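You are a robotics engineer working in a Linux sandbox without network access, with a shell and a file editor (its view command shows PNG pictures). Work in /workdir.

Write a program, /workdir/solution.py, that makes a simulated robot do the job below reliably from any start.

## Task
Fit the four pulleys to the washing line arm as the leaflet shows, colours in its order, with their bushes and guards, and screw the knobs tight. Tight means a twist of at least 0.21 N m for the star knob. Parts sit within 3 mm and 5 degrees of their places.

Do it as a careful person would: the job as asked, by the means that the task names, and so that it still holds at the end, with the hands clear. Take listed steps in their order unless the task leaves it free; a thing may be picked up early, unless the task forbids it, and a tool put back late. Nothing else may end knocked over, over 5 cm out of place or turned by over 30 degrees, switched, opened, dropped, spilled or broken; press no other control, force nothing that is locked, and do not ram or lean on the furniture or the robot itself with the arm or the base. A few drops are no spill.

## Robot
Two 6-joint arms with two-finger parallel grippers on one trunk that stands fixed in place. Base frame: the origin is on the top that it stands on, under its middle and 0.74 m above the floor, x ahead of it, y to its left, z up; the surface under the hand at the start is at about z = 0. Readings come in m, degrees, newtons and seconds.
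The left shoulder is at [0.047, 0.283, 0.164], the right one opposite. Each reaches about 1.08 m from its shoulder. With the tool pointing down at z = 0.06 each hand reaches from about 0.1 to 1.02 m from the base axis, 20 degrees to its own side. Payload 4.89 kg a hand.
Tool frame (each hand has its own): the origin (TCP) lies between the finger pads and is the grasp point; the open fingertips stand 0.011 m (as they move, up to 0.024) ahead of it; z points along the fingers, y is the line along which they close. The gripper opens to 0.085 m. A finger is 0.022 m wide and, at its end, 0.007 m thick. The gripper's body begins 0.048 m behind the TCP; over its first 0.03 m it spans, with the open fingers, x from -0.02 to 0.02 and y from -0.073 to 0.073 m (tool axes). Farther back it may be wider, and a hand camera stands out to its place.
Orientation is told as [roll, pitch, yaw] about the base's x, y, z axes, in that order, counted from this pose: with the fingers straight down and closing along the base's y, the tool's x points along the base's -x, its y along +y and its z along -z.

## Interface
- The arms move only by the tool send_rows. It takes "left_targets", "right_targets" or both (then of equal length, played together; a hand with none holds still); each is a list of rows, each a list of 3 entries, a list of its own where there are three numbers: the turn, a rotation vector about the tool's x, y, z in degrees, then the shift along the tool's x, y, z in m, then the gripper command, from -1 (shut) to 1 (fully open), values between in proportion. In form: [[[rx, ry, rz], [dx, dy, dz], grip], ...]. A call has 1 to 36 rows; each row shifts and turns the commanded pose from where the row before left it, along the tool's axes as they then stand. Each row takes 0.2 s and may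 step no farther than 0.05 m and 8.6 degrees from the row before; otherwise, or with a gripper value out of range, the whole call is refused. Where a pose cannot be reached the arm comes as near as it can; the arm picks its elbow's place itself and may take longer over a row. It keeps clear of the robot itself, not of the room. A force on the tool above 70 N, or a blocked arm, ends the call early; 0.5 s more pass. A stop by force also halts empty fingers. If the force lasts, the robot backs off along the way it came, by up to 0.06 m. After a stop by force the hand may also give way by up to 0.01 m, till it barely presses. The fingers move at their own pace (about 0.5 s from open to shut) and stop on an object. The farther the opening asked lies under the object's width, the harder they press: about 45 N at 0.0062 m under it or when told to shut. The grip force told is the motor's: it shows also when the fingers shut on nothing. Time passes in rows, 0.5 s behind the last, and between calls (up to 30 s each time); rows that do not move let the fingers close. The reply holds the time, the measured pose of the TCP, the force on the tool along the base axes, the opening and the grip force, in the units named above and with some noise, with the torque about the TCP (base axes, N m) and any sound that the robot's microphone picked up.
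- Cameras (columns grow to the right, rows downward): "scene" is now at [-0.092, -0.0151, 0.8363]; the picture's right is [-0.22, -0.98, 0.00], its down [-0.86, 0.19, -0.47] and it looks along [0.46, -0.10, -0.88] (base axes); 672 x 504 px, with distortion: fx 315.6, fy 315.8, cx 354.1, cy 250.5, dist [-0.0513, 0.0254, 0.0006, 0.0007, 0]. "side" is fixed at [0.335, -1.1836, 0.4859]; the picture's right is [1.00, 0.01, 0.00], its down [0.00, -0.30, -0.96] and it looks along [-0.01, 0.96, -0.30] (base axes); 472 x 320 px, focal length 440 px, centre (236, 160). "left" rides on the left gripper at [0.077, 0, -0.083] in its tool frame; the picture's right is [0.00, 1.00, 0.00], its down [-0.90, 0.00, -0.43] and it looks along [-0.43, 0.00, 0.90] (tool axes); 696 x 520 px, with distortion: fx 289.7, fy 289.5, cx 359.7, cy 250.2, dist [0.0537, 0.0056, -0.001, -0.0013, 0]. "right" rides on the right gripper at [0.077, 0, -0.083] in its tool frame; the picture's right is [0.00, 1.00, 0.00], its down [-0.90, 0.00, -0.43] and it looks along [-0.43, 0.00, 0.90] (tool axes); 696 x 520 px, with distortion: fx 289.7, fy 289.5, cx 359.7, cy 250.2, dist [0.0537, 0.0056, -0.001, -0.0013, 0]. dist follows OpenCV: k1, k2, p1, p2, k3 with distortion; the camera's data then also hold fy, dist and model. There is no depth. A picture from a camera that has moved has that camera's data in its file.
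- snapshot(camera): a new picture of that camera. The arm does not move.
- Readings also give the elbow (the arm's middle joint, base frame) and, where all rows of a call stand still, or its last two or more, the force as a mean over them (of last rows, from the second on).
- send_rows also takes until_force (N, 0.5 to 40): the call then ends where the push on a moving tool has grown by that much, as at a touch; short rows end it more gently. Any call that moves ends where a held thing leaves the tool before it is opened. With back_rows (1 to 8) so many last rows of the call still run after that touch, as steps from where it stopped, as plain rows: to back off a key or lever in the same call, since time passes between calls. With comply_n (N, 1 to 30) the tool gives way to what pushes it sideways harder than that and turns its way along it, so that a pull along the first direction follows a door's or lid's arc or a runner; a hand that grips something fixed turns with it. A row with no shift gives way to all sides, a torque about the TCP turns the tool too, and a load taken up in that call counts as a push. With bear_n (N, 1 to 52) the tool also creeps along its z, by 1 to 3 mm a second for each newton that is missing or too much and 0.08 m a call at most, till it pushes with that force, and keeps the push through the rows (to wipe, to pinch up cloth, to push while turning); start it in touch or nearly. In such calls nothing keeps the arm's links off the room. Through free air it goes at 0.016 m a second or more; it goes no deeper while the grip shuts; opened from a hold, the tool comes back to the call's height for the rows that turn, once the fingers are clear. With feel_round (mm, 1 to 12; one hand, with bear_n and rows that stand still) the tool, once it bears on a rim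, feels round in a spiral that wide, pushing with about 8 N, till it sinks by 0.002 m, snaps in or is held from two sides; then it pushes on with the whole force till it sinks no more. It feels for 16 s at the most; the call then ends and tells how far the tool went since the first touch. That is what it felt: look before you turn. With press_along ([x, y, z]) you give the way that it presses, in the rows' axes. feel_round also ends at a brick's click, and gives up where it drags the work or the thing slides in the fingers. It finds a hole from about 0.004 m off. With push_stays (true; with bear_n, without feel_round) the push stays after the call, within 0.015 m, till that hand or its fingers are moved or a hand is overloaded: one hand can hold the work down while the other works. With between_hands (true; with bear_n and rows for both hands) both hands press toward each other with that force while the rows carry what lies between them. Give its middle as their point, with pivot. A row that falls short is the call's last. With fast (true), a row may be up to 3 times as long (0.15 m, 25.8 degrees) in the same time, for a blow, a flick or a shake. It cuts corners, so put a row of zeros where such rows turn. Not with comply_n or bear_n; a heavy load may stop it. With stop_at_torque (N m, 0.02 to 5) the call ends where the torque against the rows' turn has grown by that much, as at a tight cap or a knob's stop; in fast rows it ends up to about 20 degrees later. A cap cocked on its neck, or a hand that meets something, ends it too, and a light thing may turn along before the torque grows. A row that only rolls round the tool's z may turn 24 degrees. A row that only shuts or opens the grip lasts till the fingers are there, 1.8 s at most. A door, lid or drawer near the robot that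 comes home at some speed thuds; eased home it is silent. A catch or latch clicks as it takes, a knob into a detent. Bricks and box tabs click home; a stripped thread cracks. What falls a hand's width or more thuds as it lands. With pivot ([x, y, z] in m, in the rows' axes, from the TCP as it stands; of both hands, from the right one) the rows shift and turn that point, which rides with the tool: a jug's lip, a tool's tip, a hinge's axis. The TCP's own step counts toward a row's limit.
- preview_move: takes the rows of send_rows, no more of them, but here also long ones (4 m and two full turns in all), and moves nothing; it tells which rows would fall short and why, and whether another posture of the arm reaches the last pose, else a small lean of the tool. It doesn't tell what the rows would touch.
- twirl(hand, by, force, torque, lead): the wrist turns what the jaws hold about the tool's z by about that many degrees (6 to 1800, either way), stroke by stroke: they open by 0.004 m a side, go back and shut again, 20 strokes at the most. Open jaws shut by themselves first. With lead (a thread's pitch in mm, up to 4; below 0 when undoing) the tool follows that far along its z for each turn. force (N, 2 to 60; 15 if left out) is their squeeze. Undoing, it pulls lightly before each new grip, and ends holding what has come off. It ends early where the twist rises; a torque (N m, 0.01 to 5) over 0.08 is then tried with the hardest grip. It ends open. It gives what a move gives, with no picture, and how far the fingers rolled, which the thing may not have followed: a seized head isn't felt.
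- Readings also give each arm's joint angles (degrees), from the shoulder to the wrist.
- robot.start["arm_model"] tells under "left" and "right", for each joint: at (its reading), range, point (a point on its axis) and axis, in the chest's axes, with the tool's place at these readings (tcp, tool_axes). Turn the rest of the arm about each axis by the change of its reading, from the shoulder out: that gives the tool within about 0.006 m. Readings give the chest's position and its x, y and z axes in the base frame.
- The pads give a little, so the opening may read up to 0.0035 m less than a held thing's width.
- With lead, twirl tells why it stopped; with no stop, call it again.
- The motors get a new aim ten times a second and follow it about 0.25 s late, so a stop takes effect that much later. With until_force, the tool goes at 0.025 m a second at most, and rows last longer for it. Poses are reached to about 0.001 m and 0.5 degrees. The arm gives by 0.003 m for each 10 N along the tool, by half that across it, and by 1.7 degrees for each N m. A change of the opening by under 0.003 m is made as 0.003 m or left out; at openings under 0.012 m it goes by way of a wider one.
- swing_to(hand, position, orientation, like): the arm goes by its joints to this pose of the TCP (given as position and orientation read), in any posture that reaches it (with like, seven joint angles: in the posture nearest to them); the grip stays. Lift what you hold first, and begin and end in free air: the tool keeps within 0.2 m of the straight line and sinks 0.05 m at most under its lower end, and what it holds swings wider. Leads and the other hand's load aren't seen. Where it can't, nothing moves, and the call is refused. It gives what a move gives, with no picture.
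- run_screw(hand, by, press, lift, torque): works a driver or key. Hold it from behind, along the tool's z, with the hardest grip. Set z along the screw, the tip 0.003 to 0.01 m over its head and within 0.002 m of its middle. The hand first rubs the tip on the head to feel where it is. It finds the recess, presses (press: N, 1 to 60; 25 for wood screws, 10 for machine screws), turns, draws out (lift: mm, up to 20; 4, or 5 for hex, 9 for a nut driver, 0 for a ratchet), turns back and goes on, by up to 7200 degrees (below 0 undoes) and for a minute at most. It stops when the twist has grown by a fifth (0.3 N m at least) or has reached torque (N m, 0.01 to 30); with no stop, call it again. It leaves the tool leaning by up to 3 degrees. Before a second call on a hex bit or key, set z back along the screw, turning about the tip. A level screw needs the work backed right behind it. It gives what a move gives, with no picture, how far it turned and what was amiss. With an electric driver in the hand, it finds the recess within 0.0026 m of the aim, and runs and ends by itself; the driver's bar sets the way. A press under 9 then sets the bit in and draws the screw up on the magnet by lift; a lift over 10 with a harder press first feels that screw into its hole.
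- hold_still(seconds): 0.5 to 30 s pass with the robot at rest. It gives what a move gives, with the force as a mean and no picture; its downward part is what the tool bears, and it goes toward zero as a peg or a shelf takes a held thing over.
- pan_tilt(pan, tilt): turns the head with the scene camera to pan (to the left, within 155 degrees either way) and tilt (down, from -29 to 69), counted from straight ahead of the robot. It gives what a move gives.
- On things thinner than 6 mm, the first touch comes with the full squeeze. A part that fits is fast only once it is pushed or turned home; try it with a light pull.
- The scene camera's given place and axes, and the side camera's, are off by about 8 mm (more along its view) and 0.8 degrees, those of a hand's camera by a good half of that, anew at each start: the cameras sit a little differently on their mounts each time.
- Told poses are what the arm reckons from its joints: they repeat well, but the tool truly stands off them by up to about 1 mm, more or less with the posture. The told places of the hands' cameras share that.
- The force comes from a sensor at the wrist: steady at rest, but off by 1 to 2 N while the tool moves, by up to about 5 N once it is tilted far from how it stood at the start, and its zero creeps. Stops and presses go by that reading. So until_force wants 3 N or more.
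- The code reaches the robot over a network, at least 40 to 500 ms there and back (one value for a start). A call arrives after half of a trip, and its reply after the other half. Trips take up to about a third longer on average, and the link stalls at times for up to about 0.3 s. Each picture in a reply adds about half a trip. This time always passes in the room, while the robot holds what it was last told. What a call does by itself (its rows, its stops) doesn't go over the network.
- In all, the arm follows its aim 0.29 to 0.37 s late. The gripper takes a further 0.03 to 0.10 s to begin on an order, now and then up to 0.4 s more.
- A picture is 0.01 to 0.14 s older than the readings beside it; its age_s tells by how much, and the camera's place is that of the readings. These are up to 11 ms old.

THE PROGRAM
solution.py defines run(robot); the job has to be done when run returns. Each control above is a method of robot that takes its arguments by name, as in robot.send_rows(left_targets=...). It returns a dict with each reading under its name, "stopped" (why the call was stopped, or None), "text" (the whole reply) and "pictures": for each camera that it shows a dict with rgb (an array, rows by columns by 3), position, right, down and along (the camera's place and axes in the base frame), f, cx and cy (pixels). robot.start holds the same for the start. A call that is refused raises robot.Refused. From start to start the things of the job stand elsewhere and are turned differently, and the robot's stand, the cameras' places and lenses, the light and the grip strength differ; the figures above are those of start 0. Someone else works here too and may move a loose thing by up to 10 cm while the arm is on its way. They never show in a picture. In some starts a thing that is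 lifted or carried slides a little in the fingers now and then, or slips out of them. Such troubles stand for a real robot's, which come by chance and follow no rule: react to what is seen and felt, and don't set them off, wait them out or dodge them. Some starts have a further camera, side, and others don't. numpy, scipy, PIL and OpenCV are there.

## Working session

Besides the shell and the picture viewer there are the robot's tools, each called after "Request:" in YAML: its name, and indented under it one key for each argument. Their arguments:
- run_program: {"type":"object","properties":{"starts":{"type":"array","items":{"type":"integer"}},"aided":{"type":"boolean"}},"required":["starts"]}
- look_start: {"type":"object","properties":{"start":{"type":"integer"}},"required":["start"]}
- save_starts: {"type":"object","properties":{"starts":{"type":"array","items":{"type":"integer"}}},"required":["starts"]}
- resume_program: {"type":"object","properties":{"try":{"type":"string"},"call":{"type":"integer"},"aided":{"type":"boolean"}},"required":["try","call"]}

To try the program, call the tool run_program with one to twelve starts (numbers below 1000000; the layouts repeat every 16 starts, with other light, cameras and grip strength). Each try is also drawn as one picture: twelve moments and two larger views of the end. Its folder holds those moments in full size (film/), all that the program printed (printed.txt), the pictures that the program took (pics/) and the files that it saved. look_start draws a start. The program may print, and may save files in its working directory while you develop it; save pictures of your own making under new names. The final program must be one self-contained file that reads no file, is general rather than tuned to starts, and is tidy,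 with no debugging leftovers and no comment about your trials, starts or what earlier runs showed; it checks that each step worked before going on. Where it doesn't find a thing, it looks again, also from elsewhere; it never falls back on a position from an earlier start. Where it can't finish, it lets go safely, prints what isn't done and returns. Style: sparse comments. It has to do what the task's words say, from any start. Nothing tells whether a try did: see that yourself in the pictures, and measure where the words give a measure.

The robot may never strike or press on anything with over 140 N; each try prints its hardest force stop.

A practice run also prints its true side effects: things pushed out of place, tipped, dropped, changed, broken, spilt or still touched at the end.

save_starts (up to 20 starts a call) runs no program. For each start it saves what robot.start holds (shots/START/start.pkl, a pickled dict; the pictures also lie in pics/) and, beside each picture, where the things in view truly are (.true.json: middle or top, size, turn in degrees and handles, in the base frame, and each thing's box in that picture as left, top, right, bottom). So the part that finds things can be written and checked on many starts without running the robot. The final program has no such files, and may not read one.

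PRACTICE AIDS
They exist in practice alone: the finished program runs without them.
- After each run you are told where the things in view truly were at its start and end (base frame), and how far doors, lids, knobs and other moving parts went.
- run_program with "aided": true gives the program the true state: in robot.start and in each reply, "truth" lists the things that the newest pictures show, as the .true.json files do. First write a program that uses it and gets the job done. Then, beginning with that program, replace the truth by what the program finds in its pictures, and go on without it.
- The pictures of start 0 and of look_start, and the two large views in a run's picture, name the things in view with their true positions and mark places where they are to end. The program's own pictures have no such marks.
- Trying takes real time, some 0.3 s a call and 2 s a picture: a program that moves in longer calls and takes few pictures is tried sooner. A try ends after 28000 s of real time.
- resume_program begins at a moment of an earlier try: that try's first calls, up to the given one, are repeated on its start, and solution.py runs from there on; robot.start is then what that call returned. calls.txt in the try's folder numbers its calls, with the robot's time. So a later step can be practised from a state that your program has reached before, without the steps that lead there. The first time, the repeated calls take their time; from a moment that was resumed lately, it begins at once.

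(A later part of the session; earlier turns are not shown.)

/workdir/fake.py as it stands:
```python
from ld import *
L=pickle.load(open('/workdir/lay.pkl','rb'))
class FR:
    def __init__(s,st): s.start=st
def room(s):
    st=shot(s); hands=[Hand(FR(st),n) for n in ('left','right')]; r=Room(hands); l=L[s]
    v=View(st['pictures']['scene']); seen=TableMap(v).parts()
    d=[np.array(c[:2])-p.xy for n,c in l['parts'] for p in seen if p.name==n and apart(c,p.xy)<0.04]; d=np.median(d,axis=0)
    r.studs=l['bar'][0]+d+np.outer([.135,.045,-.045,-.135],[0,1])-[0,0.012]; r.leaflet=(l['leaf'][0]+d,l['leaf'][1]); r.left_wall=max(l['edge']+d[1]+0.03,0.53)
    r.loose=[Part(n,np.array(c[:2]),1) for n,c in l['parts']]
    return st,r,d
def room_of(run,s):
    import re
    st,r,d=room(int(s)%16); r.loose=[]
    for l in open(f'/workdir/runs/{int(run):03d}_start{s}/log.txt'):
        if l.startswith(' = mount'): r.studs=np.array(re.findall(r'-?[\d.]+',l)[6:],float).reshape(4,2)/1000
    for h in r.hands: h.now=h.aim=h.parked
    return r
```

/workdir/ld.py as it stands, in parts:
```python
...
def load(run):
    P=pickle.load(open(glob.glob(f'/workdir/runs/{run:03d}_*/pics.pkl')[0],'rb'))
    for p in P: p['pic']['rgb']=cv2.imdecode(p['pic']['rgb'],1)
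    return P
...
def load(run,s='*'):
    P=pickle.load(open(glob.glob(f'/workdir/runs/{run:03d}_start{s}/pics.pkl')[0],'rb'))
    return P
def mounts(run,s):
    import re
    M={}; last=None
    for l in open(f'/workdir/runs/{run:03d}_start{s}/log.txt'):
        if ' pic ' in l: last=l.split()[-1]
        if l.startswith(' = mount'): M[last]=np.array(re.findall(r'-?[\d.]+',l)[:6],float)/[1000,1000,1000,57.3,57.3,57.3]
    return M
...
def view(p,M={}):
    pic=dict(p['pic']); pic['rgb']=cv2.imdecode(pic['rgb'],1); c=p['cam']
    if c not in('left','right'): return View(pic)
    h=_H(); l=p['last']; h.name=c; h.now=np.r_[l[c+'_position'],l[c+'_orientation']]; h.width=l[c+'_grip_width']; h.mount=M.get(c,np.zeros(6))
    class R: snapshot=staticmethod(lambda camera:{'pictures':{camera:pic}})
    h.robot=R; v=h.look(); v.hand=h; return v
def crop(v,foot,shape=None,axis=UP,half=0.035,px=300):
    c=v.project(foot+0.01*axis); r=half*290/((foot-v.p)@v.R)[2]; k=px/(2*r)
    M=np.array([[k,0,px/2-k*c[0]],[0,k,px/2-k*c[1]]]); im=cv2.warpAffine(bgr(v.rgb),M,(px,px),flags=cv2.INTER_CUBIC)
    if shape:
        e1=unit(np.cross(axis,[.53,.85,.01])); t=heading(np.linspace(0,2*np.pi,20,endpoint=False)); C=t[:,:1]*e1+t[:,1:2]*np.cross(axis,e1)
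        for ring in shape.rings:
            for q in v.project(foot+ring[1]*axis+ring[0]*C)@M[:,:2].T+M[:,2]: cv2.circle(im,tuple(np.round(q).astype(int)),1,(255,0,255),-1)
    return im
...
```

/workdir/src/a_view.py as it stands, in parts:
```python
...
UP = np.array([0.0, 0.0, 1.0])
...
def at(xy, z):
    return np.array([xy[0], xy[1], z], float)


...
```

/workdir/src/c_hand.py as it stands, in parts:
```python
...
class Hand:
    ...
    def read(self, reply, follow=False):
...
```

```bash
cd /workdir; cat > dr.py <<'E'
import sys,re,glob
for f in sorted(glob.glob(f'runs/{int(sys.argv[1]):03d}_start*/log.txt')):
    on=False
    for l in open(f):
        if ' pic ' in l: k=int(l.split()[2])
        if l.startswith('DROP'):
            xy,T=eval(l[l.index('['):].replace('] [','],[')); T=[t for t in T if not(abs(t[0])<3 and abs((t[1]+45)%90-45)<3)] or [()]
            t=min(T,key=lambda t:t and (t[0]-xy[0])**2+(t[1]-xy[1])**2-1e4*(t[3]>0)); on=True; out=[f.split('start')[1][:-8],'p%d'%k,l.split()[1],str(t).replace(' ','')]
        elif on and l.startswith('FIT'): on=False; print(' '.join(out),l.split()[-1])
        elif on and l.startswith(' = attitude'): x=re.findall(r'-?[\d.]+',l); out.append('a%s/z%d/%s'%(x[4],float(x[3]),x[5]))
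        elif on and l[0] not in ' >' and 'dropped' not in l: out.append('!'+l.split(': ')[1][:16].strip().replace(' ','_'))
        elif on and 'passed its limit' in l: out.append('FORCE')
        elif on and l.startswith('> put_down'): out.append('put')
E
python dr.py 16; grep -B8 -A3 -m1 'passed its' runs/016_start81/log.txt | grep -v ' pic ' | cut -c1-200
```

```text
80 p36 bush (-33,-275,11,0) a0/z0/0.95 !it_isn't_under_t a0/z0/0.95 put a0/z0/0.89 True
80 p60 red (131,-299,9,0) a0/z0/0.97 True
80 p75 yellow (114,35,9,180) a0/z0/1.06 True
80 p100 guard (-134,-252,8,180) a172/z18/0.85 put a0/z0/0.81 True
80 p127 knob (-3,-227,34,50) a75/z11/-0.30 !what_was_taken_f !it_isn't_where_i !it_isn't_where_i a89/z51/-0.70 !what_was_taken_f !none_was_found_t False
81 p30 bush (-51,42,10,107) a107/z12/0.76 put a0/z0/0.94 True
81 p49 red (-122,-75,9,0) a0/z0/0.99 True
81 p66 yellow (-90,11,9,180) a0/z0/1.07 True
81 p91 guard () a180/z16/0.87 put a0/z0/0.83 True
81 p121 knob (49,58,10,0) a0/z0/0.86 put a0/z0/0.83 True
86 p42 bush (183,10,10,106) a108/z12/0.84 put a0/z0/0.96 True
86 p61 red (148,-218,9,0) a0/z0/0.97 True
86 p76 yellow (219,-312,9,180) a0/z0/1.04 put a0/z0/1.06 True
86 p113 guard (-64,-97,8,180) a167/z14/0.68 put !the_arm_stopped a0/z0/0.76 True
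86 p141 knob (104,-161,10,0) a0/z0/0.75 True
88 p45 bush (14,-131,31,0) !none_was_found_t !none_was_found_t !none_was_found_t !none_was_found_t False
88 p67 red (-106,54,9,180) a0/z0/0.96 put a0/z0/0.98 True
88 p82 blue (6,-143,44,43) a131/z49/0.58 put a0/z0/0.71 True
88 p112 guard (-36,-101,30,66) a0/z0/0.90 True
88 p131 knob (-122,-5,10,0) a0/z0/0.67 True
89 p46 bush (33,-61,10,107) a108/z12/0.58 !none_was_found_t !it_isn't_where_i !none_was_found_t !none_was_found_t !none_was_found_t False
89 p64 red (133,-62,9,0) a0/z0/1.01 True
89 p75 blue () a0/z0/0.75 put a0/z0/0.76 True
89 p105 guard () a0/z0/0.86 put a0/z0/0.79 True
89 p128 knob (151,-19,16,90) a0/z0/0.74 True
90 p48 bush (98,-287,11,0) a0/z0/0.94 True
90 p65 red (-101,-277,9,0) a0/z0/1.00 True
90 p82 yellow () a0/z0/1.08 True
90 p105 guard (59,-250,9,2) a0/z0/0.80 True
90 p137 knob (-55,-156,10,180) a175/z20/0.60 put a44/z6/0.71 put a0/z0/0.74 True
  #443 1020s send_ r {'stop_at_torque': 0.08} [305.4, -179.6, 85.7] [0.1, 0.0, -140.0] F [0.3, 0.3, -0.6] Mz 0.02 w31.7 19.9 
  #444 1024s send_ r  [305.8, -179.6, 85.0] [0.0, 0.1, 160.1] F [-0.1, 0.1, -0.7] Mz -0.02 w41.6 0.2 
  #445 1029s send_ r {'stop_at_torque': 0.08} [305.7, -179.4, 84.3] [-0.1, 0.0, -140.0] F [0.5, 3.8, -0.1] Mz 0.01 w31.7 20.3 
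  #446 1033s send_ r  [305.4, -179.2, 83.6] [-0.1, 0.0, 160.3] F [-0.6, -0.1, -1.0] Mz -0.02 w41.6 0.1 
  #447 1039s send_ r {'stop_at_torque': 0.08} [305.4, -179.3, 82.9] [0.0, 0.1, -140.1] F [0.0, 0.3, 0.1] Mz 0.02 w31.7 20.2 
  #448 1043s send_ r  [305.3, -179.1, 82.4] [0.2, -0.1, 160.2] F [-0.1, 0.4, -0.3] Mz -0.01 w41.6 0.1 
  #449 1048s send_ r {'stop_at_torque': 0.08} [305.3, -179.6, 80.8] [-0.1, 0.1, -139.9] F [-0.5, -0.4, -0.3] Mz 0.03 w31.7 20.0 
  #450 1052s send_ r  [305.1, -179.4, 80.4] [0.2, -0.1, 160.3] F [-0.7, 0.3, -0.7] Mz -0.01 w42.2 0.1 
  #451 1056s send_ r {'stop_at_torque': 0.08} [305.6, -179.6, 79.1] [-0.1, 0.1, -57.0] F [-1.8, 0.2, -0.3] Mz 0.08 w31.7 20.6 {'stopped': 'row 11: the force on the tool passed its limit at 70 N (the r
  #452 1068s twirl r {'by': 720, 'force': 20, 'torque': 0.3, 'lead': 1.25} [305.5, -179.6, 78.9] [-0.1, 0.2, -67.8] F [-0.2, 0.5, -0.5] Mz -0.01 w47.4 0.1 {'stopped': 'the twist at the wrist rose to t
  #453 1070s send_ r  [305.2, -179.6, 110.3] [-0.1, 0.2, -67.8] F [-0.2, 0.5, -0.8] Mz -0.02 w47.4 0.1 {'stops so far': '1, the hardest at 70 N'}
```

```bash
cd /workdir && cat > t.py <<'E'
import sys,re,glob,numpy as np
np.set_printoptions(suppress=True,precision=1,linewidth=200)
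def rd(l): return [np.array(eval(x)) for x in re.findall(r'\[[^\]]*\]',l)]
R=[]
for f in sorted(glob.glob('runs/01[2-6]_start*/log.txt')):
    L=open(f).read().split('\n')
    for i,l in enumerate(L):
        if l.startswith('> screw'):
            p,o=rd(L[i-1])[:2]; z0=p[2]; yaw=o[2]; tot=0; tw=0; j=i+1; n=0
            sw=next(k for k in range(i,0,-1) if L[k].startswith(' = swing')); dz=float(re.findall(r'-?[\d.]+',L[sw])[2])-rd(L[sw-2])[0][2]
            while 'twirl' not in L[j]:
                p,o=rd(L[j])[:2]
                if 'stop_at' in L[j]: tot+=(yaw-o[2]+2)%360-2
                yaw=o[2]; j+=1
            t0=float(L[j-1].split()[1][:-1])
            while 'twirl' in L[j]: j+=1; n+=1
            R.append([z0+dz,tot,float(L[j-1].split()[1][:-1])-t0,n,rd(L[j-1])[0][2]+dz])
R=np.array(R); q=R[R[:,2]<14]; print(len(R),len(q)); print(np.percentile(q,[0,2,10,50,90,100],axis=0)); print(R[R[:,2]>=14][:14])
E
python t.py; cat > t2.py <<'E'
from fake import *
ims=[]
for s,k,d in ((80,127,(-3,-227,34)),(88,45,(14,-131,31)),(88,112,(-36,-101,30)),(89,46,(33,-61,10))):
    P=load(16,s); M=mounts(16,s); r=room_of(16,s); c=at(r.studs[0],0)+np.array(d)/1000
    for j in (k+1,k): ims.append(crop(view(P[j],M),c-0.01*UP,half=.08,px=300))
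cv2.imwrite('v/a.png',np.vstack([np.hstack(ims[::2]),np.hstack(ims[1::2])]))
E
python t2.py
```

```text
185 137
[[  59.7 2149.2   11.     1.    49.2]
 [  60.1 2150.8   12.     1.    49.3]
 [  60.3 2153.8   12.     1.    49.6]
 [  60.6 2159.2   13.     1.    50.5]
 [  60.9 2163.6   13.     1.    51.7]
 [  61.1 2221.2   13.     1.    52. ]]
[[  60.4  655.3  130.     3.    51.1]
 [  60.9  542.   120.     3.    52.9]
 [  60.7  954.8  100.     2.    53.2]
 [  60.6  375.5  143.     3.    52.2]
 [  60.8 1821.8   37.     1.    50.2]
 [  60.4  261.5  140.     3.    51.8]
 [  61.1 2156.7   14.     1.    52.2]
 [  60.6 2157.3   21.     1.    51.1]
 [  60.9 2163.    21.     1.    49.7]
 [  60.7 2218.6   20.     1.    50.4]
 [  60.8 2220.9   21.     1.    50.9]
 [  60.7  688.   124.     3.    52.1]
 [  60.6  229.1  142.     3.    51.8]
 [  60.5 2156.1   14.     1.    51.3]]
```

View /workdir/v/a.png

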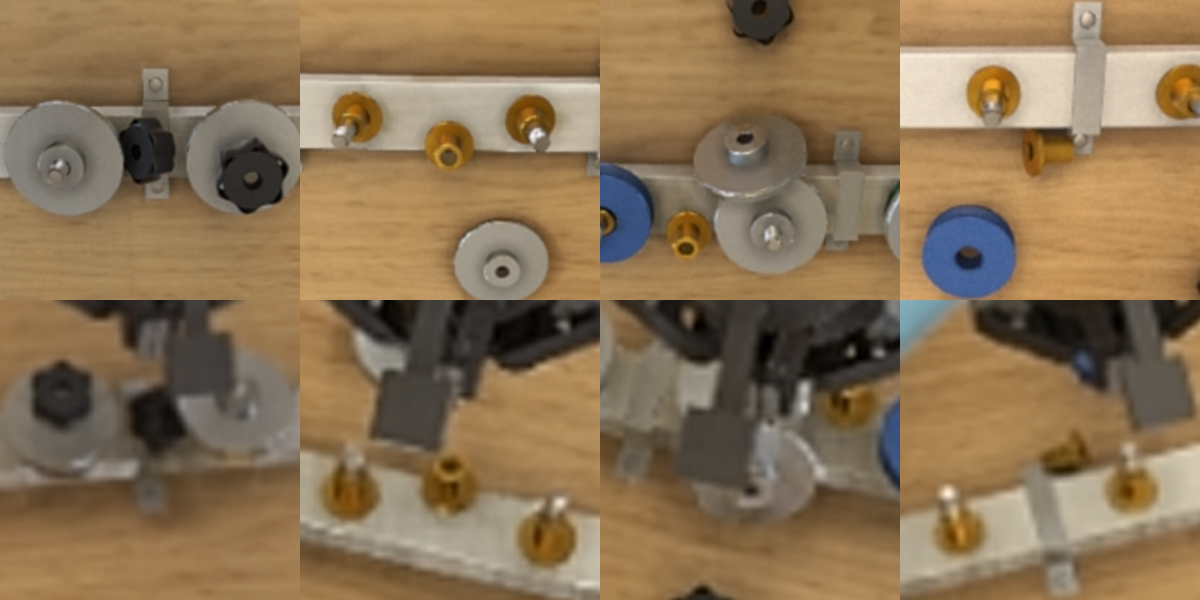

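```bash
cd /workdir && wc -l src/*.py && cat src/e_job.py
```

```text
  110 src/a_view.py
  146 src/b1_find.py
  318 src/b2_measure.py
  131 src/c_hand.py
  156 src/d_room.py
  580 src/e_job.py
 1441 total


# ---------------------------------------------------------------- the job

THREAD_PITCH, KNOB_HOME, KNOB_TORQUE = 0.00125, 0.0525, 0.3
WIDE_GAP, SMALL_GAP = 0.018, 0.012
TRIES = 10
LABELS = {colour: colour + " pulley" for colour in COLOURS}


class Setback(Exception):
    """A step didn't work."""


def upright_grasp(shape, foot, yaw=0.0, pitch=0.0):
    """The pose that holds a standing part; leaning fingers take it by their lower corners."""
    corner = 0.008 * np.clip(pitch / 25, -1, 1)
    height = shape.tips + (FINGER_HALF - abs(corner)) * abs(np.sin(np.radians(pitch)))
    return pose(foot + height * UP - axes((0, pitch, yaw)) @ (-corner, 0, tip_reach(shape.held)), yaw, pitch)


def off_table(q, width):
    """The pose, raised as far as the fingertips need."""
    R = axes(q[3:])
    lowest = q[2] + tip_reach(width) * R[2, 2] - FINGER_HALF * abs(R[2, 0])
    return shifted(q, max(0.0, 0.002 - lowest) * UP)


def grasp_pose(part, yaw, pitch):
    """The pose that holds a loose part; one that has fallen over is taken where it is widest."""
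    if part.standing:
        return upright_grasp(part.shape, part.foot, yaw, pitch)
    waist = part.foot + np.mean(part.shape.drums[0][1:]) * part.axis
    return off_table(pose(waist + axes((0, pitch, yaw))[:, 2] * (0.006 - tip_reach(part.width)), yaw, pitch), part.width)


def grasp_angles(part):
    """Yaws with their costs, and pitches, worth trying on this part."""
    pitches = (0, 15, -15, 25, -25, 35, -35, 45, 55, 62) if part.standing else range(-54, 73, 3)
    if part.standing and part.lobe is not None:
        turns = np.arange(-240, 241, 20)
        return part.lobe + turns, 10 * (turns % 60 != 0), pitches
    if abs(part.axis[2]) < 0.97:
        turns = np.add.outer(np.arange(-360, 361, 180), (-20, 0, 20)).ravel()
        return np.degrees(np.arctan2(part.axis[1], part.axis[0])) + turns, 30 * (turns % 180 != 0), pitches
    turns = np.arange(-255, 256, 15)
    return turns, 0 * turns, pitches


def righting_pitch(axis):
    """The tool's pitch at which a held part with this axis stands upright."""
    return np.degrees(np.arctan2(axis[0], -axis[2]))


def approach(grasp):
    """The poses well over a part and just over it."""
    low = shifted(grasp, 0.026 * UP)
    return shifted(low, -0.08 * axes(grasp[3:])[:, 2]), low


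class Job:
    def __init__(self, robot):
        self.robot = robot
        self.hands = [Hand(robot, "left"), Hand(robot, "right")]
        self.hand = self.hands[0]
        self.room = Room(self.hands)
        self.scene_shift = np.zeros(3)
        self.misses = []
        self.fallen = set()

    # ---- getting about

    def park(self):
        if self.room.studs is not None:
            self.go(self.hand.parked)

    def use(self, hand):
        if hand is not self.hand:
            self.park()
            self.hand = hand

    def path(self, goal, then=(), tries=2):
        """A path to the goal and on that the room and the arm allow, or None."""
        routes = itertools.islice(self.room.routes(self.hand, goal), tries)
        return next(filter(self.hand.can, ([(q, FAST) for q in route] + list(then) for route in routes)), None)

    def gets_to(self, grasp):
        high, low = approach(grasp)
        return self.path(high, [(low, 2 * SLOW), (grasp, SLOW)]) is not None

    def go(self, goal, opening=None, then=(), settle=0):
        hand = self.hand
        if opening is not None:
            hand.opening = opening
        path = self.path(goal, then, tries=10)
        if path is None:
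            raise Setback("found no free way for the arm")
        if not hand.move(path, settle=settle):
            raise Setback(f"the arm stopped on its way ({hand.reply['stopped']})")

    def withdraw(self):
        """Lifts the hand to carrying height; tells whether it got there."""
        hand = self.hand
        lifted = shifted(hand.aim, 0.025 * UP)
        back = max(0.0, CARRY_HEIGHT - lifted[2]) * axes(lifted[3:])[:, 2]
        return hand.now[2] > CARRY_HEIGHT - 0.01 or hand.move([(lifted, SLOW), (shifted(lifted, -back), 2 * SLOW)])

    def visit(self, poses):
        """Yields a picture from each of the poses that the hand can get to."""
        for q in poses:
            if self.room.clearance(self.hand, q, FULL_OPEN)[0] > 0.01:
                try:
                    self.go(q, FULL_OPEN, settle=3)
                except Setback:
                    continue
                yield self.hand.look()

    # ---- looking

    def scene(self):
        pic = self.robot.snapshot(camera="scene")["pictures"]["scene"]
        return View({**pic, "position": pic["position"] + self.scene_shift})

    def observe(self, view):
        """Brings the list of loose parts up to date."""
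        near = view.p[2] < 0.5
        reach = 1.3 * view.p[2] if near else np.inf
        table = TableMap(view, corner=view.p[:2] - reach, size=(2 * reach,) * 2) if near else TableMap(view)

        def in_sight(part):
            over = 0.0 if part.shape is GUARD else BAR_TOP + 0.004  # the bar is as grey as a guard
            return apart(part.xy, view.p) < reach - 0.03 and self.room.on_table(part.xy) and self.room.shows(view, part.xy, over)

        fitted = sum(self.room.stacks, [])
        brass = "bush" if fitted.count("bush") < 4 else "knob" if "yellow" in fitted else "yellow"
        seen = list(filter(in_sight, table.parts(brass)))
        for part in seen if near else ():
            seen_standing(view, part)
        seen = [next((old for old in self.room.loose if new.score < old.score == 1 and apart(old.xy, new.xy) < 0.012), new) for new in seen]
        kept = [old for old in self.room.loose
                if all(apart(old.xy, new.xy) > old.shape.radius + 0.5 * new.shape.radius for new in seen)
                and not (in_sight(old) and table.bare(old.xy))]
        self.room.loose = seen + kept

    def survey(self):
        """Finds the bar, the leaflet and the loose parts from the head."""
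        for hand in self.hands:
            if not hand.move([(hand.parked, FAST)]):
                raise Setback("an arm can't be raised")
        room = self.room
        for pan in (None, 0, -20, 20):
            if pan is not None:
                self.robot.pan_tilt(pan=pan, tilt=62)
            view = self.scene()
            bar, leaflet = TableMap(view, BAR_TOP, 0.004).bar(), TableMap(view, res=0.004).leaflet()
            if min(bar[2], leaflet[2]) > 0.8:
                break
        else:
            raise Setback("the washing line arm or its leaflet isn't to be seen")
        room.studs = bar[0] + np.outer(STUD_STEPS, heading(bar[1] + np.pi / 2)[:2])
        room.leaflet = leaflet[:2]
        room.left_wall = max(TableMap(view, 0.0, 0.004).left_edge() + 0.03, 0.53)
        self.observe(view)
        rough = room.loose
        self.measure_studs()
        pairs = [min((new.xy - old.xy for old in rough if old.name == new.name), key=np.linalg.norm, default=(1, 1))
                 for new in room.loose if new.score == 1]
        shift = np.median([d for d in pairs if np.linalg.norm(d) < 0.05] + [room.studs.mean(0) - bar[0]], axis=0)
        self.scene_shift = at(shift, 0)
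        room.leaflet = (leaflet[0] + shift, leaflet[1])
        room.loose = [part for part in room.loose if part.score == 1]
        self.use(self.hands[1])
        self.observe(self.scene())
        self.measure_studs()

    def measure_studs(self):
        """Finds how this hand's camera sits, and where the studs are for this hand."""
        hand, room = self.hand, self.room
        centre, along = room.studs.mean(0), unit(room.studs[0] - room.studs[-1])
        angle = np.arctan2(along[1], along[0]) - np.pi / 2
        rounds = (((0.0, 0.22, 0), (-0.12, 0.13, 0), (-0.05, 0.14, -80), (0.0, 0.125, 0), (0.05, 0.14, 80), (0.11, 0.13, 0)),
                  ((0.1, 0.17, -45), (0.03, 0.125, -20), (-0.03, 0.125, 20), (-0.1, 0.17, 45)),
                  ((-0.1, 0.14, -110), (0.0, 0.18, -60), (0.0, 0.18, 60), (0.1, 0.14, 110)))
        views = []
        for stops in rounds:
            views += self.visit([pose(at(centre + d * along, z), yaw) for d, z, yaw in stops])
            mount = calibrate(views, centre)
            studs = None if mount is None else find_studs(views, centre, angle)
            if studs is not None:
                hand.mount = mount
                room.studs = plate_first(views, studs)
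                hand.studs = room.studs.copy()
                for view in views:
                    self.observe(view)
                return
        raise Setback("the studs weren't found")

    def read_leaflet(self):
        leaflet = self.room.leaflet
        yaw = np.degrees(leaflet[1])
        places = ((0.05, 0.14, -35), (0.05, 0.09, -35), (0.0, 0.12, -45), (0.1, 0.12, -25))
        poses = [pose(leaflet_point(leaflet, right, 0.195) - far * axes((0, pitch, yaw))[:, 2], yaw, pitch)
                 for right, far, pitch in places]
        for view in self.visit(poses):
            colours = read_colours(view, leaflet)
            if colours:
                return colours
        raise Setback("the leaflet's colours can't be read")

    def missed(self, part):
        """The grasps that have failed on this part."""
        return [grasp for name, xy, grasp in self.misses if name == part.name and apart(xy, part.xy) < 0.03]

    def outlooks(self, hand, point, far):
        """Free poses that aim the hand at a point from this far, and where its camera then is."""
        poses = np.array([pose(point - far * axes((0, pitch, yaw))[:, 2], yaw, pitch)
                          for pitch in (-10, 15, 35) for yaw in range(-180, 181, 15)])
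        eyes = poses[:, :3] + axes(poses[:, 3:]) @ CAMERA_AT
        free = self.room.clearance(hand, poses, FULL_OPEN) > 0.012
        free &= self.room.distance(np.linspace(point, eyes, 30)[2:]).min(0) > 0.002
        return poses[free], eyes[free]

    def search(self, name):
        """Looks from the head, then with the hands, at what the head can't see first, till such a part is known."""
        room = self.room

        def known():
            return any(p.name == name and p.score > 0.6 and len(self.missed(p)) < (5 if p.score == 1 else 1) for p in room.loose)

        if known():
            return
        self.park()
        scene = self.scene()
        self.observe(scene)
        spots = room.spots((-0.3, -0.56), (0.4, 0.56), 0.04)
        spots = spots[(room.distance(spots) > 0.012) & (spots[:, 0] > 0)]
        spots = sorted(spots, key=lambda spot: room.shows(scene, spot) + apart(spot, room.studs.mean(0)))
        while spots and not known():
            spot = spots.pop(0)
            options = [(0.3 * abs(q[4:] - (25, 0)).sum() - 200 * hand.side * q[1] + 30 * (hand is not self.hand), hand, q)
                       for hand in self.hands for q in self.outlooks(hand, spot, 0.2)[0]]
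            if options:
                _, hand, q = min(options, key=lambda option: option[0])
                self.use(hand)
                for view in self.visit([q]):
                    self.observe(view)
                    spots = [s for s in spots if apart(s, spot) > 0.18 or not room.shows(view, s, radius=0.04)]

    def examine(self, guess, doubtful):
        """The part under the hand as it is now; one that may not be standing is looked at from three sides."""
        hand, room = self.hand, self.room
        views = [hand.look()]
        self.observe(views[0])
        part = min((p for p in room.loose if p.name == guess.name), key=lambda p: apart(p.xy, guess.xy), default=None)
        if part is None or apart(part.xy, guess.xy) > 0.03:
            raise Setback("it isn't where it was seen")
        if not doubtful and seen_standing(views[0], part):
            return part
        poses, eyes = self.outlooks(hand, at(part.xy, part.top), 0.08)
        tried = [views[0].p]
        while len(views) < 3 and len(tried) <= min(6, len(poses)):
            fresh = np.min([np.linalg.norm(eyes - eye, axis=1) for eye in tried], axis=0).clip(0, 0.15)
            best = np.argmax(fresh - 0.0002 * abs(poses[:, 5] - hand.now[5]))
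            tried.append(eyes[best])
            views += self.visit([poses[best]])
        foot, axis, score = find_attitude(views, part, room)
        if score < 0.3:
            room.loose.remove(part)
            raise Setback("what was taken for it looks different from near by")
        part.place(foot, axis)
        part.score = 1.0
        if not part.standing:
            self.fallen.add(part.name)
        return part

    # ---- taking and leaving

    def reaches(self, hand, shape, stud):
        xy = self.room.studs[stud]
        return arm_balls(hand.base, [pose(at(xy, CARRY_HEIGHT)), upright_grasp(shape, at(xy, shape.seat))], shape.held)[2].min() > 0.01

    def grasps(self, hand, part, stud):
        """Yields the cost, roughly in seconds, and the pose of each way for this hand to take the part."""
        over_stud, direct = pose(at(self.room.studs[stud], CARRY_HEIGHT)), self.reaches(hand, part.shape, stud)
        yaws, yaw_costs, pitches = grasp_angles(part)
        missed = self.missed(part)
        for pitch in pitches:
            grasps = np.array([grasp_pose(part, yaw, pitch) for yaw in yaws])
            high, low = np.swapaxes([approach(q) for q in grasps], 0, 1)
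            gaps = np.min([self.room.clearance(hand, q, part.width + WIDE_GAP, part) for q in (grasps, low, (low + high) / 2, high)], axis=0)
            for q, start, gap, cost in zip(grasps, high, gaps, yaw_costs):
                cost += 0.2 * (duration(hand.now, start) + duration(start, over_stud)) + 80 * max(0, 1 - gap / 0.014) ** 2
                cost += 20 * (pitch != 0 or not direct) + 0.2 * abs(pitch) + 8 * (hand is not self.hand)
                cost += 400 * max(0, 0.8 - part.score) + sum(30 + 30 * (abs(old - q)[3:].max() < 25) for old in missed)
                righting = righting_pitch(part.axis @ axes(q[3:]))
                cost += 1.5 * abs(righting - np.clip(righting, -35, 45))
                if gap > 0:
                    yield cost, q
            if part.standing and pitch == 0 and gaps.max() > 0.014 and not missed:
                return

    def choose(self, parts, hands, stud):
        """The part and the grasp that cost least; its hand comes into use."""
        options = [(cost, hand, part, q) for hand in hands for part in parts for cost, q in self.grasps(hand, part, stud)]
        for _, hand, part, grasp in sorted(options, key=lambda option: option[0])[:40]:
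            self.use(hand)
            hand.opening = part.width + WIDE_GAP
            if self.gets_to(grasp):
                return part, grasp
        raise Setback("none was found that a hand can take")

    def take(self, name, stud):
        """Picks up a part of this kind; tells whether it is held straight."""
        self.search(name)
        part, grasp = self.choose([p for p in self.room.loose if p.name == name], self.hands, stud)
        hand, doubtful = self.hand, name in self.fallen or self.missed(part)
        self.misses.append((name, part.xy, grasp))
        self.go(approach(grasp)[0], settle=2)
        part, grasp = self.choose([self.examine(part, doubtful)], [hand], stud)
        self.misses[-1] = (name, part.xy, grasp)
        high, low = approach(grasp)
        self.go(high, then=[(low, 2 * SLOW)], settle=2)
        self.confirm(part)
        grasp = shifted(grasp_pose(part, grasp[5], grasp[4]), (hand.aim - hand.now)[:3])
        self.close_on(part, grasp)
        self.misses.pop()
        self.room.loose.remove(part)
        if not hand.move([(low, SLOW), (high, 2 * SLOW)]):
            raise Setback("it didn't come up with the hand")
        return part.standing and grasp[4] == 0

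    def confirm(self, part):
        """Takes a last look at the part from just over it."""
        view = self.hand.look()
        if part.standing:
            there = seen_standing(view, part, 0.005)
        else:
            outline = Silhouette(view, part.name, part.foot + part.shape.height / 2 * part.axis, self.room)
            there = outline.scores([part.axis], np.zeros((1, 3))).item() > 0.12
        if not there:
            raise Setback("it isn't under the hand")

    def close_on(self, part, grasp):
        hand = self.hand
        if not hand.move([(approach(grasp)[1], SLOW), (grasp, 0.005)], until_force=6):
            raise Setback("the fingers met something beside it")
        load = Load(part.name, hand.to_tool(part.foot) * (1, 0, 1), part.axis @ axes(hand.now[3:]))
        if abs(hand.grip(0) - part.width) > 0.0035:
            hand.grip(part.width + WIDE_GAP)
            raise Setback("the fingers didn't get it")
        hand.load = load

    def free_spots(self, shape, stud):
        """Places for a part on the table; first those from where it can be taken straight to the stud."""
        room = self.room
        spots = room.spots((-0.14, -0.44), (0.22, 0.41), 0.02)
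        space = room.distance(spots, parts=room.loose)
        spots, space = spots[space > shape.radius + 0.012, :2], space[space > shape.radius + 0.012]
        handy = np.zeros(len(spots), bool)
        for hand, yaw in itertools.product([h for h in self.hands if self.reaches(h, shape, stud)], (-90, -45, 0, 45)):
            grasps = [upright_grasp(shape, at(spot, z), yaw) for spot in spots for z in (0, 0.1)]
            handy |= room.clearance(hand, grasps, shape.held + WIDE_GAP).reshape(-1, 2).min(1) > 0.014
        return spots[np.argsort(0.1 * np.linalg.norm(spots - self.hand.now[:2], axis=1) - space.clip(0, 0.08) - handy)]

    def landings(self, stud):
        """Yields poses that set the held part on free spots of the table, as upright as the hand can lean."""
        hand, room, load = self.hand, self.room, self.hand.load
        shape, opening = SHAPES[load.name], min(hand.width + WIDE_GAP, FULL_OPEN)

        def landing(spot, yaw, pitch):
            R = axes((0, pitch, yaw))
            return off_table(pose(at(spot, shape.rest(R @ load.axis)) - R @ load.foot, yaw, pitch), hand.width)

        for steepest in np.linspace(np.clip(righting_pitch(load.axis), -60, 72), 0, 40):
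            centres, radii, _ = arm_balls(hand.base, landing(hand.parked, 0, steepest), opening)
            if (centres[0, :, 2] - radii)[radii > 0.015].min() > 0.009:
                break
        spots = self.free_spots(shape, stud)
        for pitch in steepest * np.array([1, 0.75, 0.5, 0]):
            tried = []
            for spot in spots:
                if any(apart(spot, old) < 0.035 for old in tried):
                    continue
                tried.append(spot)
                downs = np.array([landing(spot, yaw, pitch) for yaw in range(-180, 181, 20)])
                gaps = room.clearance(hand, [q for down in downs for q in (down, *approach(down))], opening)
                down = min(downs[gaps.reshape(-1, 3).min(1) > 0.008], key=lambda q: abs(q[5] - hand.now[5]) + 0.5 * abs(q[5]), default=None)
                if down is not None and self.gets_to(down):
                    yield down

    def put_down(self, stud):
        hand = self.hand
        for down in itertools.islice(self.landings(stud), 4):
            high, low = approach(down)
            self.go(high, then=[(low, 2 * SLOW)])
            hand.move([(shifted(down, -0.0015 * UP), 0.004)], until_force=5)
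            if not hand.holds():
                raise Setback("it slipped out of the fingers")
            if hand.now[2] < down[2] + 0.012:
                self.room.loose.append(Part(hand.load.name, hand.from_tool(hand.load.foot), 0.9))
                hand.release(WIDE_GAP)
                return self.withdraw()
            self.withdraw()
        raise Setback("found no free spot to put it down")

    # ---- fitting

    def fetch(self, name, stud):
        """Brings a part over the stud's tip. One that can't go there as it is held is set down anew instead."""
        straight = self.take(name, stud)
        hand, shape = self.hand, SHAPES[name]
        if not straight or not self.reaches(hand, shape, stud):
            self.put_down(stud)
            return False
        self.go(pose(at(hand.studs[stud], CARRY_HEIGHT)), settle=2)
        self.check_load()
        return True

    def check_load(self):
        """Measures how the part now sits in the fingers."""
        hand, taken = self.hand, self.hand.load
        shape = SHAPES[taken.name]
        foot, swing, score = RingFit(hand.look(), shape).swing(hand.from_tool(taken.foot), axes(hand.now[3:]))
        if not hand.holds() or score < SURE_FIT:
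            raise Setback("it isn't seen in the fingers")
        foot, angle = hand.to_tool(foot), np.radians(swing)
        if shape is PULLEY and abs(foot[0] - taken.foot[0]) < 0.002:
            foot[0] = taken.foot[0]  # its rim is measured better on the table
        hand.load = Load(taken.name, foot, np.array([np.sin(angle), 0, -np.cos(angle)]))
        if abs(swing) > 2 or foot[2] - taken.foot[2] > 0.0035 or (shape is KNOB and abs(foot[0]) > 0.0015):
            raise Setback("it has slid in the fingers")

    def slip_on(self, shape, stud):
        """Lowers the held part over the stud till it meets something."""
        hand = self.hand

        def toward(z):
            return shifted(hand.aim, at(hand.studs[stud], z) - hand.from_tool(hand.load.foot))

        for gap in (0.01, 0.004):
            if not hand.move([(toward(STUD_TOP + gap), SLOW)], settle=1):
                raise Setback("the hand was stopped over the stud")
        hand.move([(toward(STUD_TOP + 0.003), CREEP), (toward(shape.seat - 0.0015), CREEP)], until_force=10)

    def retake(self, name, stud, height):
        """Takes hold of a part that is on its stud but not home."""
        part = Part(name, self.hand.studs[stud], 1.0)
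        part.place(at(part.xy, height))
        self.hand.grip(part.width + WIDE_GAP)
        self.close_on(part, grasp_pose(part, self.hand.aim[5], 0))

    def seat(self, shape):
        """Presses the held part home, or screws it home, and lets go."""
        hand = self.hand

        def proud():
            return hand.from_tool(hand.load.foot)[2] - shape.seat

        for force in (8, 12, 30):
            if proud() > 0.002 and hand.holds():
                hand.move([], settle=3, bear_n=force, feel_round=4)
        if not hand.holds() or proud() > min(0.008, 0.6 * (STUD_TOP - shape.seat)):
            raise Setback("it didn't go onto its stud")
        if shape is KNOB:
            self.screw()
        else:
            hand.release(SMALL_GAP)

    def screw(self):
        """Runs the held knob down its thread and tightens it."""
        hand = self.hand
        hand.load = None
        yaws = hand.aim[5] + np.arange(-300, 301, 10)
        yaws = yaws[(self.room.clearance(hand, [pose(hand.aim, yaw) for yaw in yaws], 0.045) > 0.003) | (yaws == hand.aim[5])]
        for _ in range(12):
            if not hand.roll(yaws.min(), KNOB.held - 0.003, THREAD_PITCH, stop_at_torque=0.08):
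                break
            hand.roll(yaws.min() + np.ptp(yaws) // 60 * 60, KNOB.held + SMALL_GAP)
        for _ in range(6):
            reply = self.robot.twirl(hand=hand.name, by=720, force=20, torque=KNOB_TORQUE, lead=1000 * THREAD_PITCH)
            hand.read(reply, follow=True)
            hand.opening = hand.width
            if "rose to the torque" in (reply["stopped"] or ""):
                return
        raise Setback("it doesn't get tight")

    def height_on_stud(self, shape, stud, sure=SURE_FIT):
        """The height at which the hand's camera shows such a part's foot on the stud, or None."""
        self.use(min(self.hands, key=lambda h: (not self.reaches(h, shape, stud), h is not self.hand)))
        hand = self.hand
        if apart(hand.aim, hand.studs[stud]) < 0.01 and abs(hand.aim[4]) < 2:
            hand.move([(shifted(hand.aim, (0.11 - hand.aim[2]) * UP), 2 * SLOW)], settle=2)
        else:
            self.go(pose(at(hand.studs[stud], 0.125)), FULL_OPEN, settle=2)
        for again in (False, True):
            if again:
                self.withdraw()
                self.go(pose(hand.aim, hand.aim[5] - np.copysign(70, hand.aim[5])), FULL_OPEN, settle=2)
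            foot, score = RingFit(hand.look(), shape).rise(hand.studs[stud], min(shape.seat, KNOB_HOME) - 0.004, STUD_TOP + 0.003)
            if score > sure:
                return foot[2]
        return None

    def recover(self, stud):
        """Frees the hand after a setback, and looks where things have got to."""
        hand = self.hand
        if hand.load:
            self.fallen.add(hand.load.name)
        if not self.withdraw() and hand.reply["stopped"] is None:
            self.park()
        if hand.holds():
            return self.put_down(stud)
        hand.load = None
        for view in self.visit([shifted(hand.aim, max(0, 0.2 - hand.aim[2]) * UP)]):
            self.observe(view)

    def fit(self, name, stud):
        """Fits one part, with further tries after setbacks; tells whether it is seen in its seat."""
        shape, height, upset, brought = SHAPES[name], None, False, False

        def home():
            return height is not None and abs(height - min(shape.seat, KNOB_HOME)) < (0.0025 if shape is KNOB else 0.006)

        for _ in range(TRIES):
            try:
                if upset:
                    self.recover(stud)
                    height = self.height_on_stud(shape, stud) if brought else None
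                    upset = brought = False
                if shape is KNOB or not home():
                    if height is None and not self.fetch(name, stud):
                        continue
                    brought = True
                    if height is None:
                        self.slip_on(shape, stud)
                    else:
                        self.retake(name, stud, height)
                    self.seat(shape)
                    height = self.height_on_stud(shape, stud, 0.75 * SURE_FIT)
                if not home():
                    raise Setback("it isn't seen in its seat")
                self.room.stacks[stud].append(name)
                self.withdraw()
                return True
            except (Setback, self.robot.Refused) as why:
                print(f"{LABELS.get(name, name)} for stud {stud + 1}: {why}")
                upset = True
                lost = self.hand.load is not None and not self.hand.holds()
                brought = brought or (lost and apart(self.hand.now, self.room.studs[stud]) < 0.03)
        self.recover(stud)
        return False

    def do(self):
        self.survey()
        colours = self.read_leaflet()
        for level, names in enumerate((["bush"] * 4, colours, ["guard"] * 4, ["knob"] * 4)):
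            for stud, name in list(enumerate(names)) * 2:
                if len(self.room.stacks[stud]) == level:
                    self.fit(name, stud)

    def stand_back(self):
        """Leaves the hands empty and clear of the work."""
        hand = self.hand
        for step in (self.withdraw, lambda: hand.holds() and self.put_down(0), self.withdraw, self.park):
            try:
                step()
            except (Setback, self.robot.Refused) as why:
                print(f"While standing back: {why}")


def run(robot):
    job = Job(robot)
    try:
        job.do()
    except (Setback, robot.Refused) as why:
        print(f"Can't go on: {why}")
    job.stand_back()
    missing = [f"{kind} on stud {stud + 1}" for stud, stack in enumerate(job.room.stacks)
               for kind in ("bush", "pulley", "guard", "tight knob")[len(stack):]]
    print("Not done: " + ", ".join(missing) if missing else "All four pulleys are fitted and their knobs are tight.")
```

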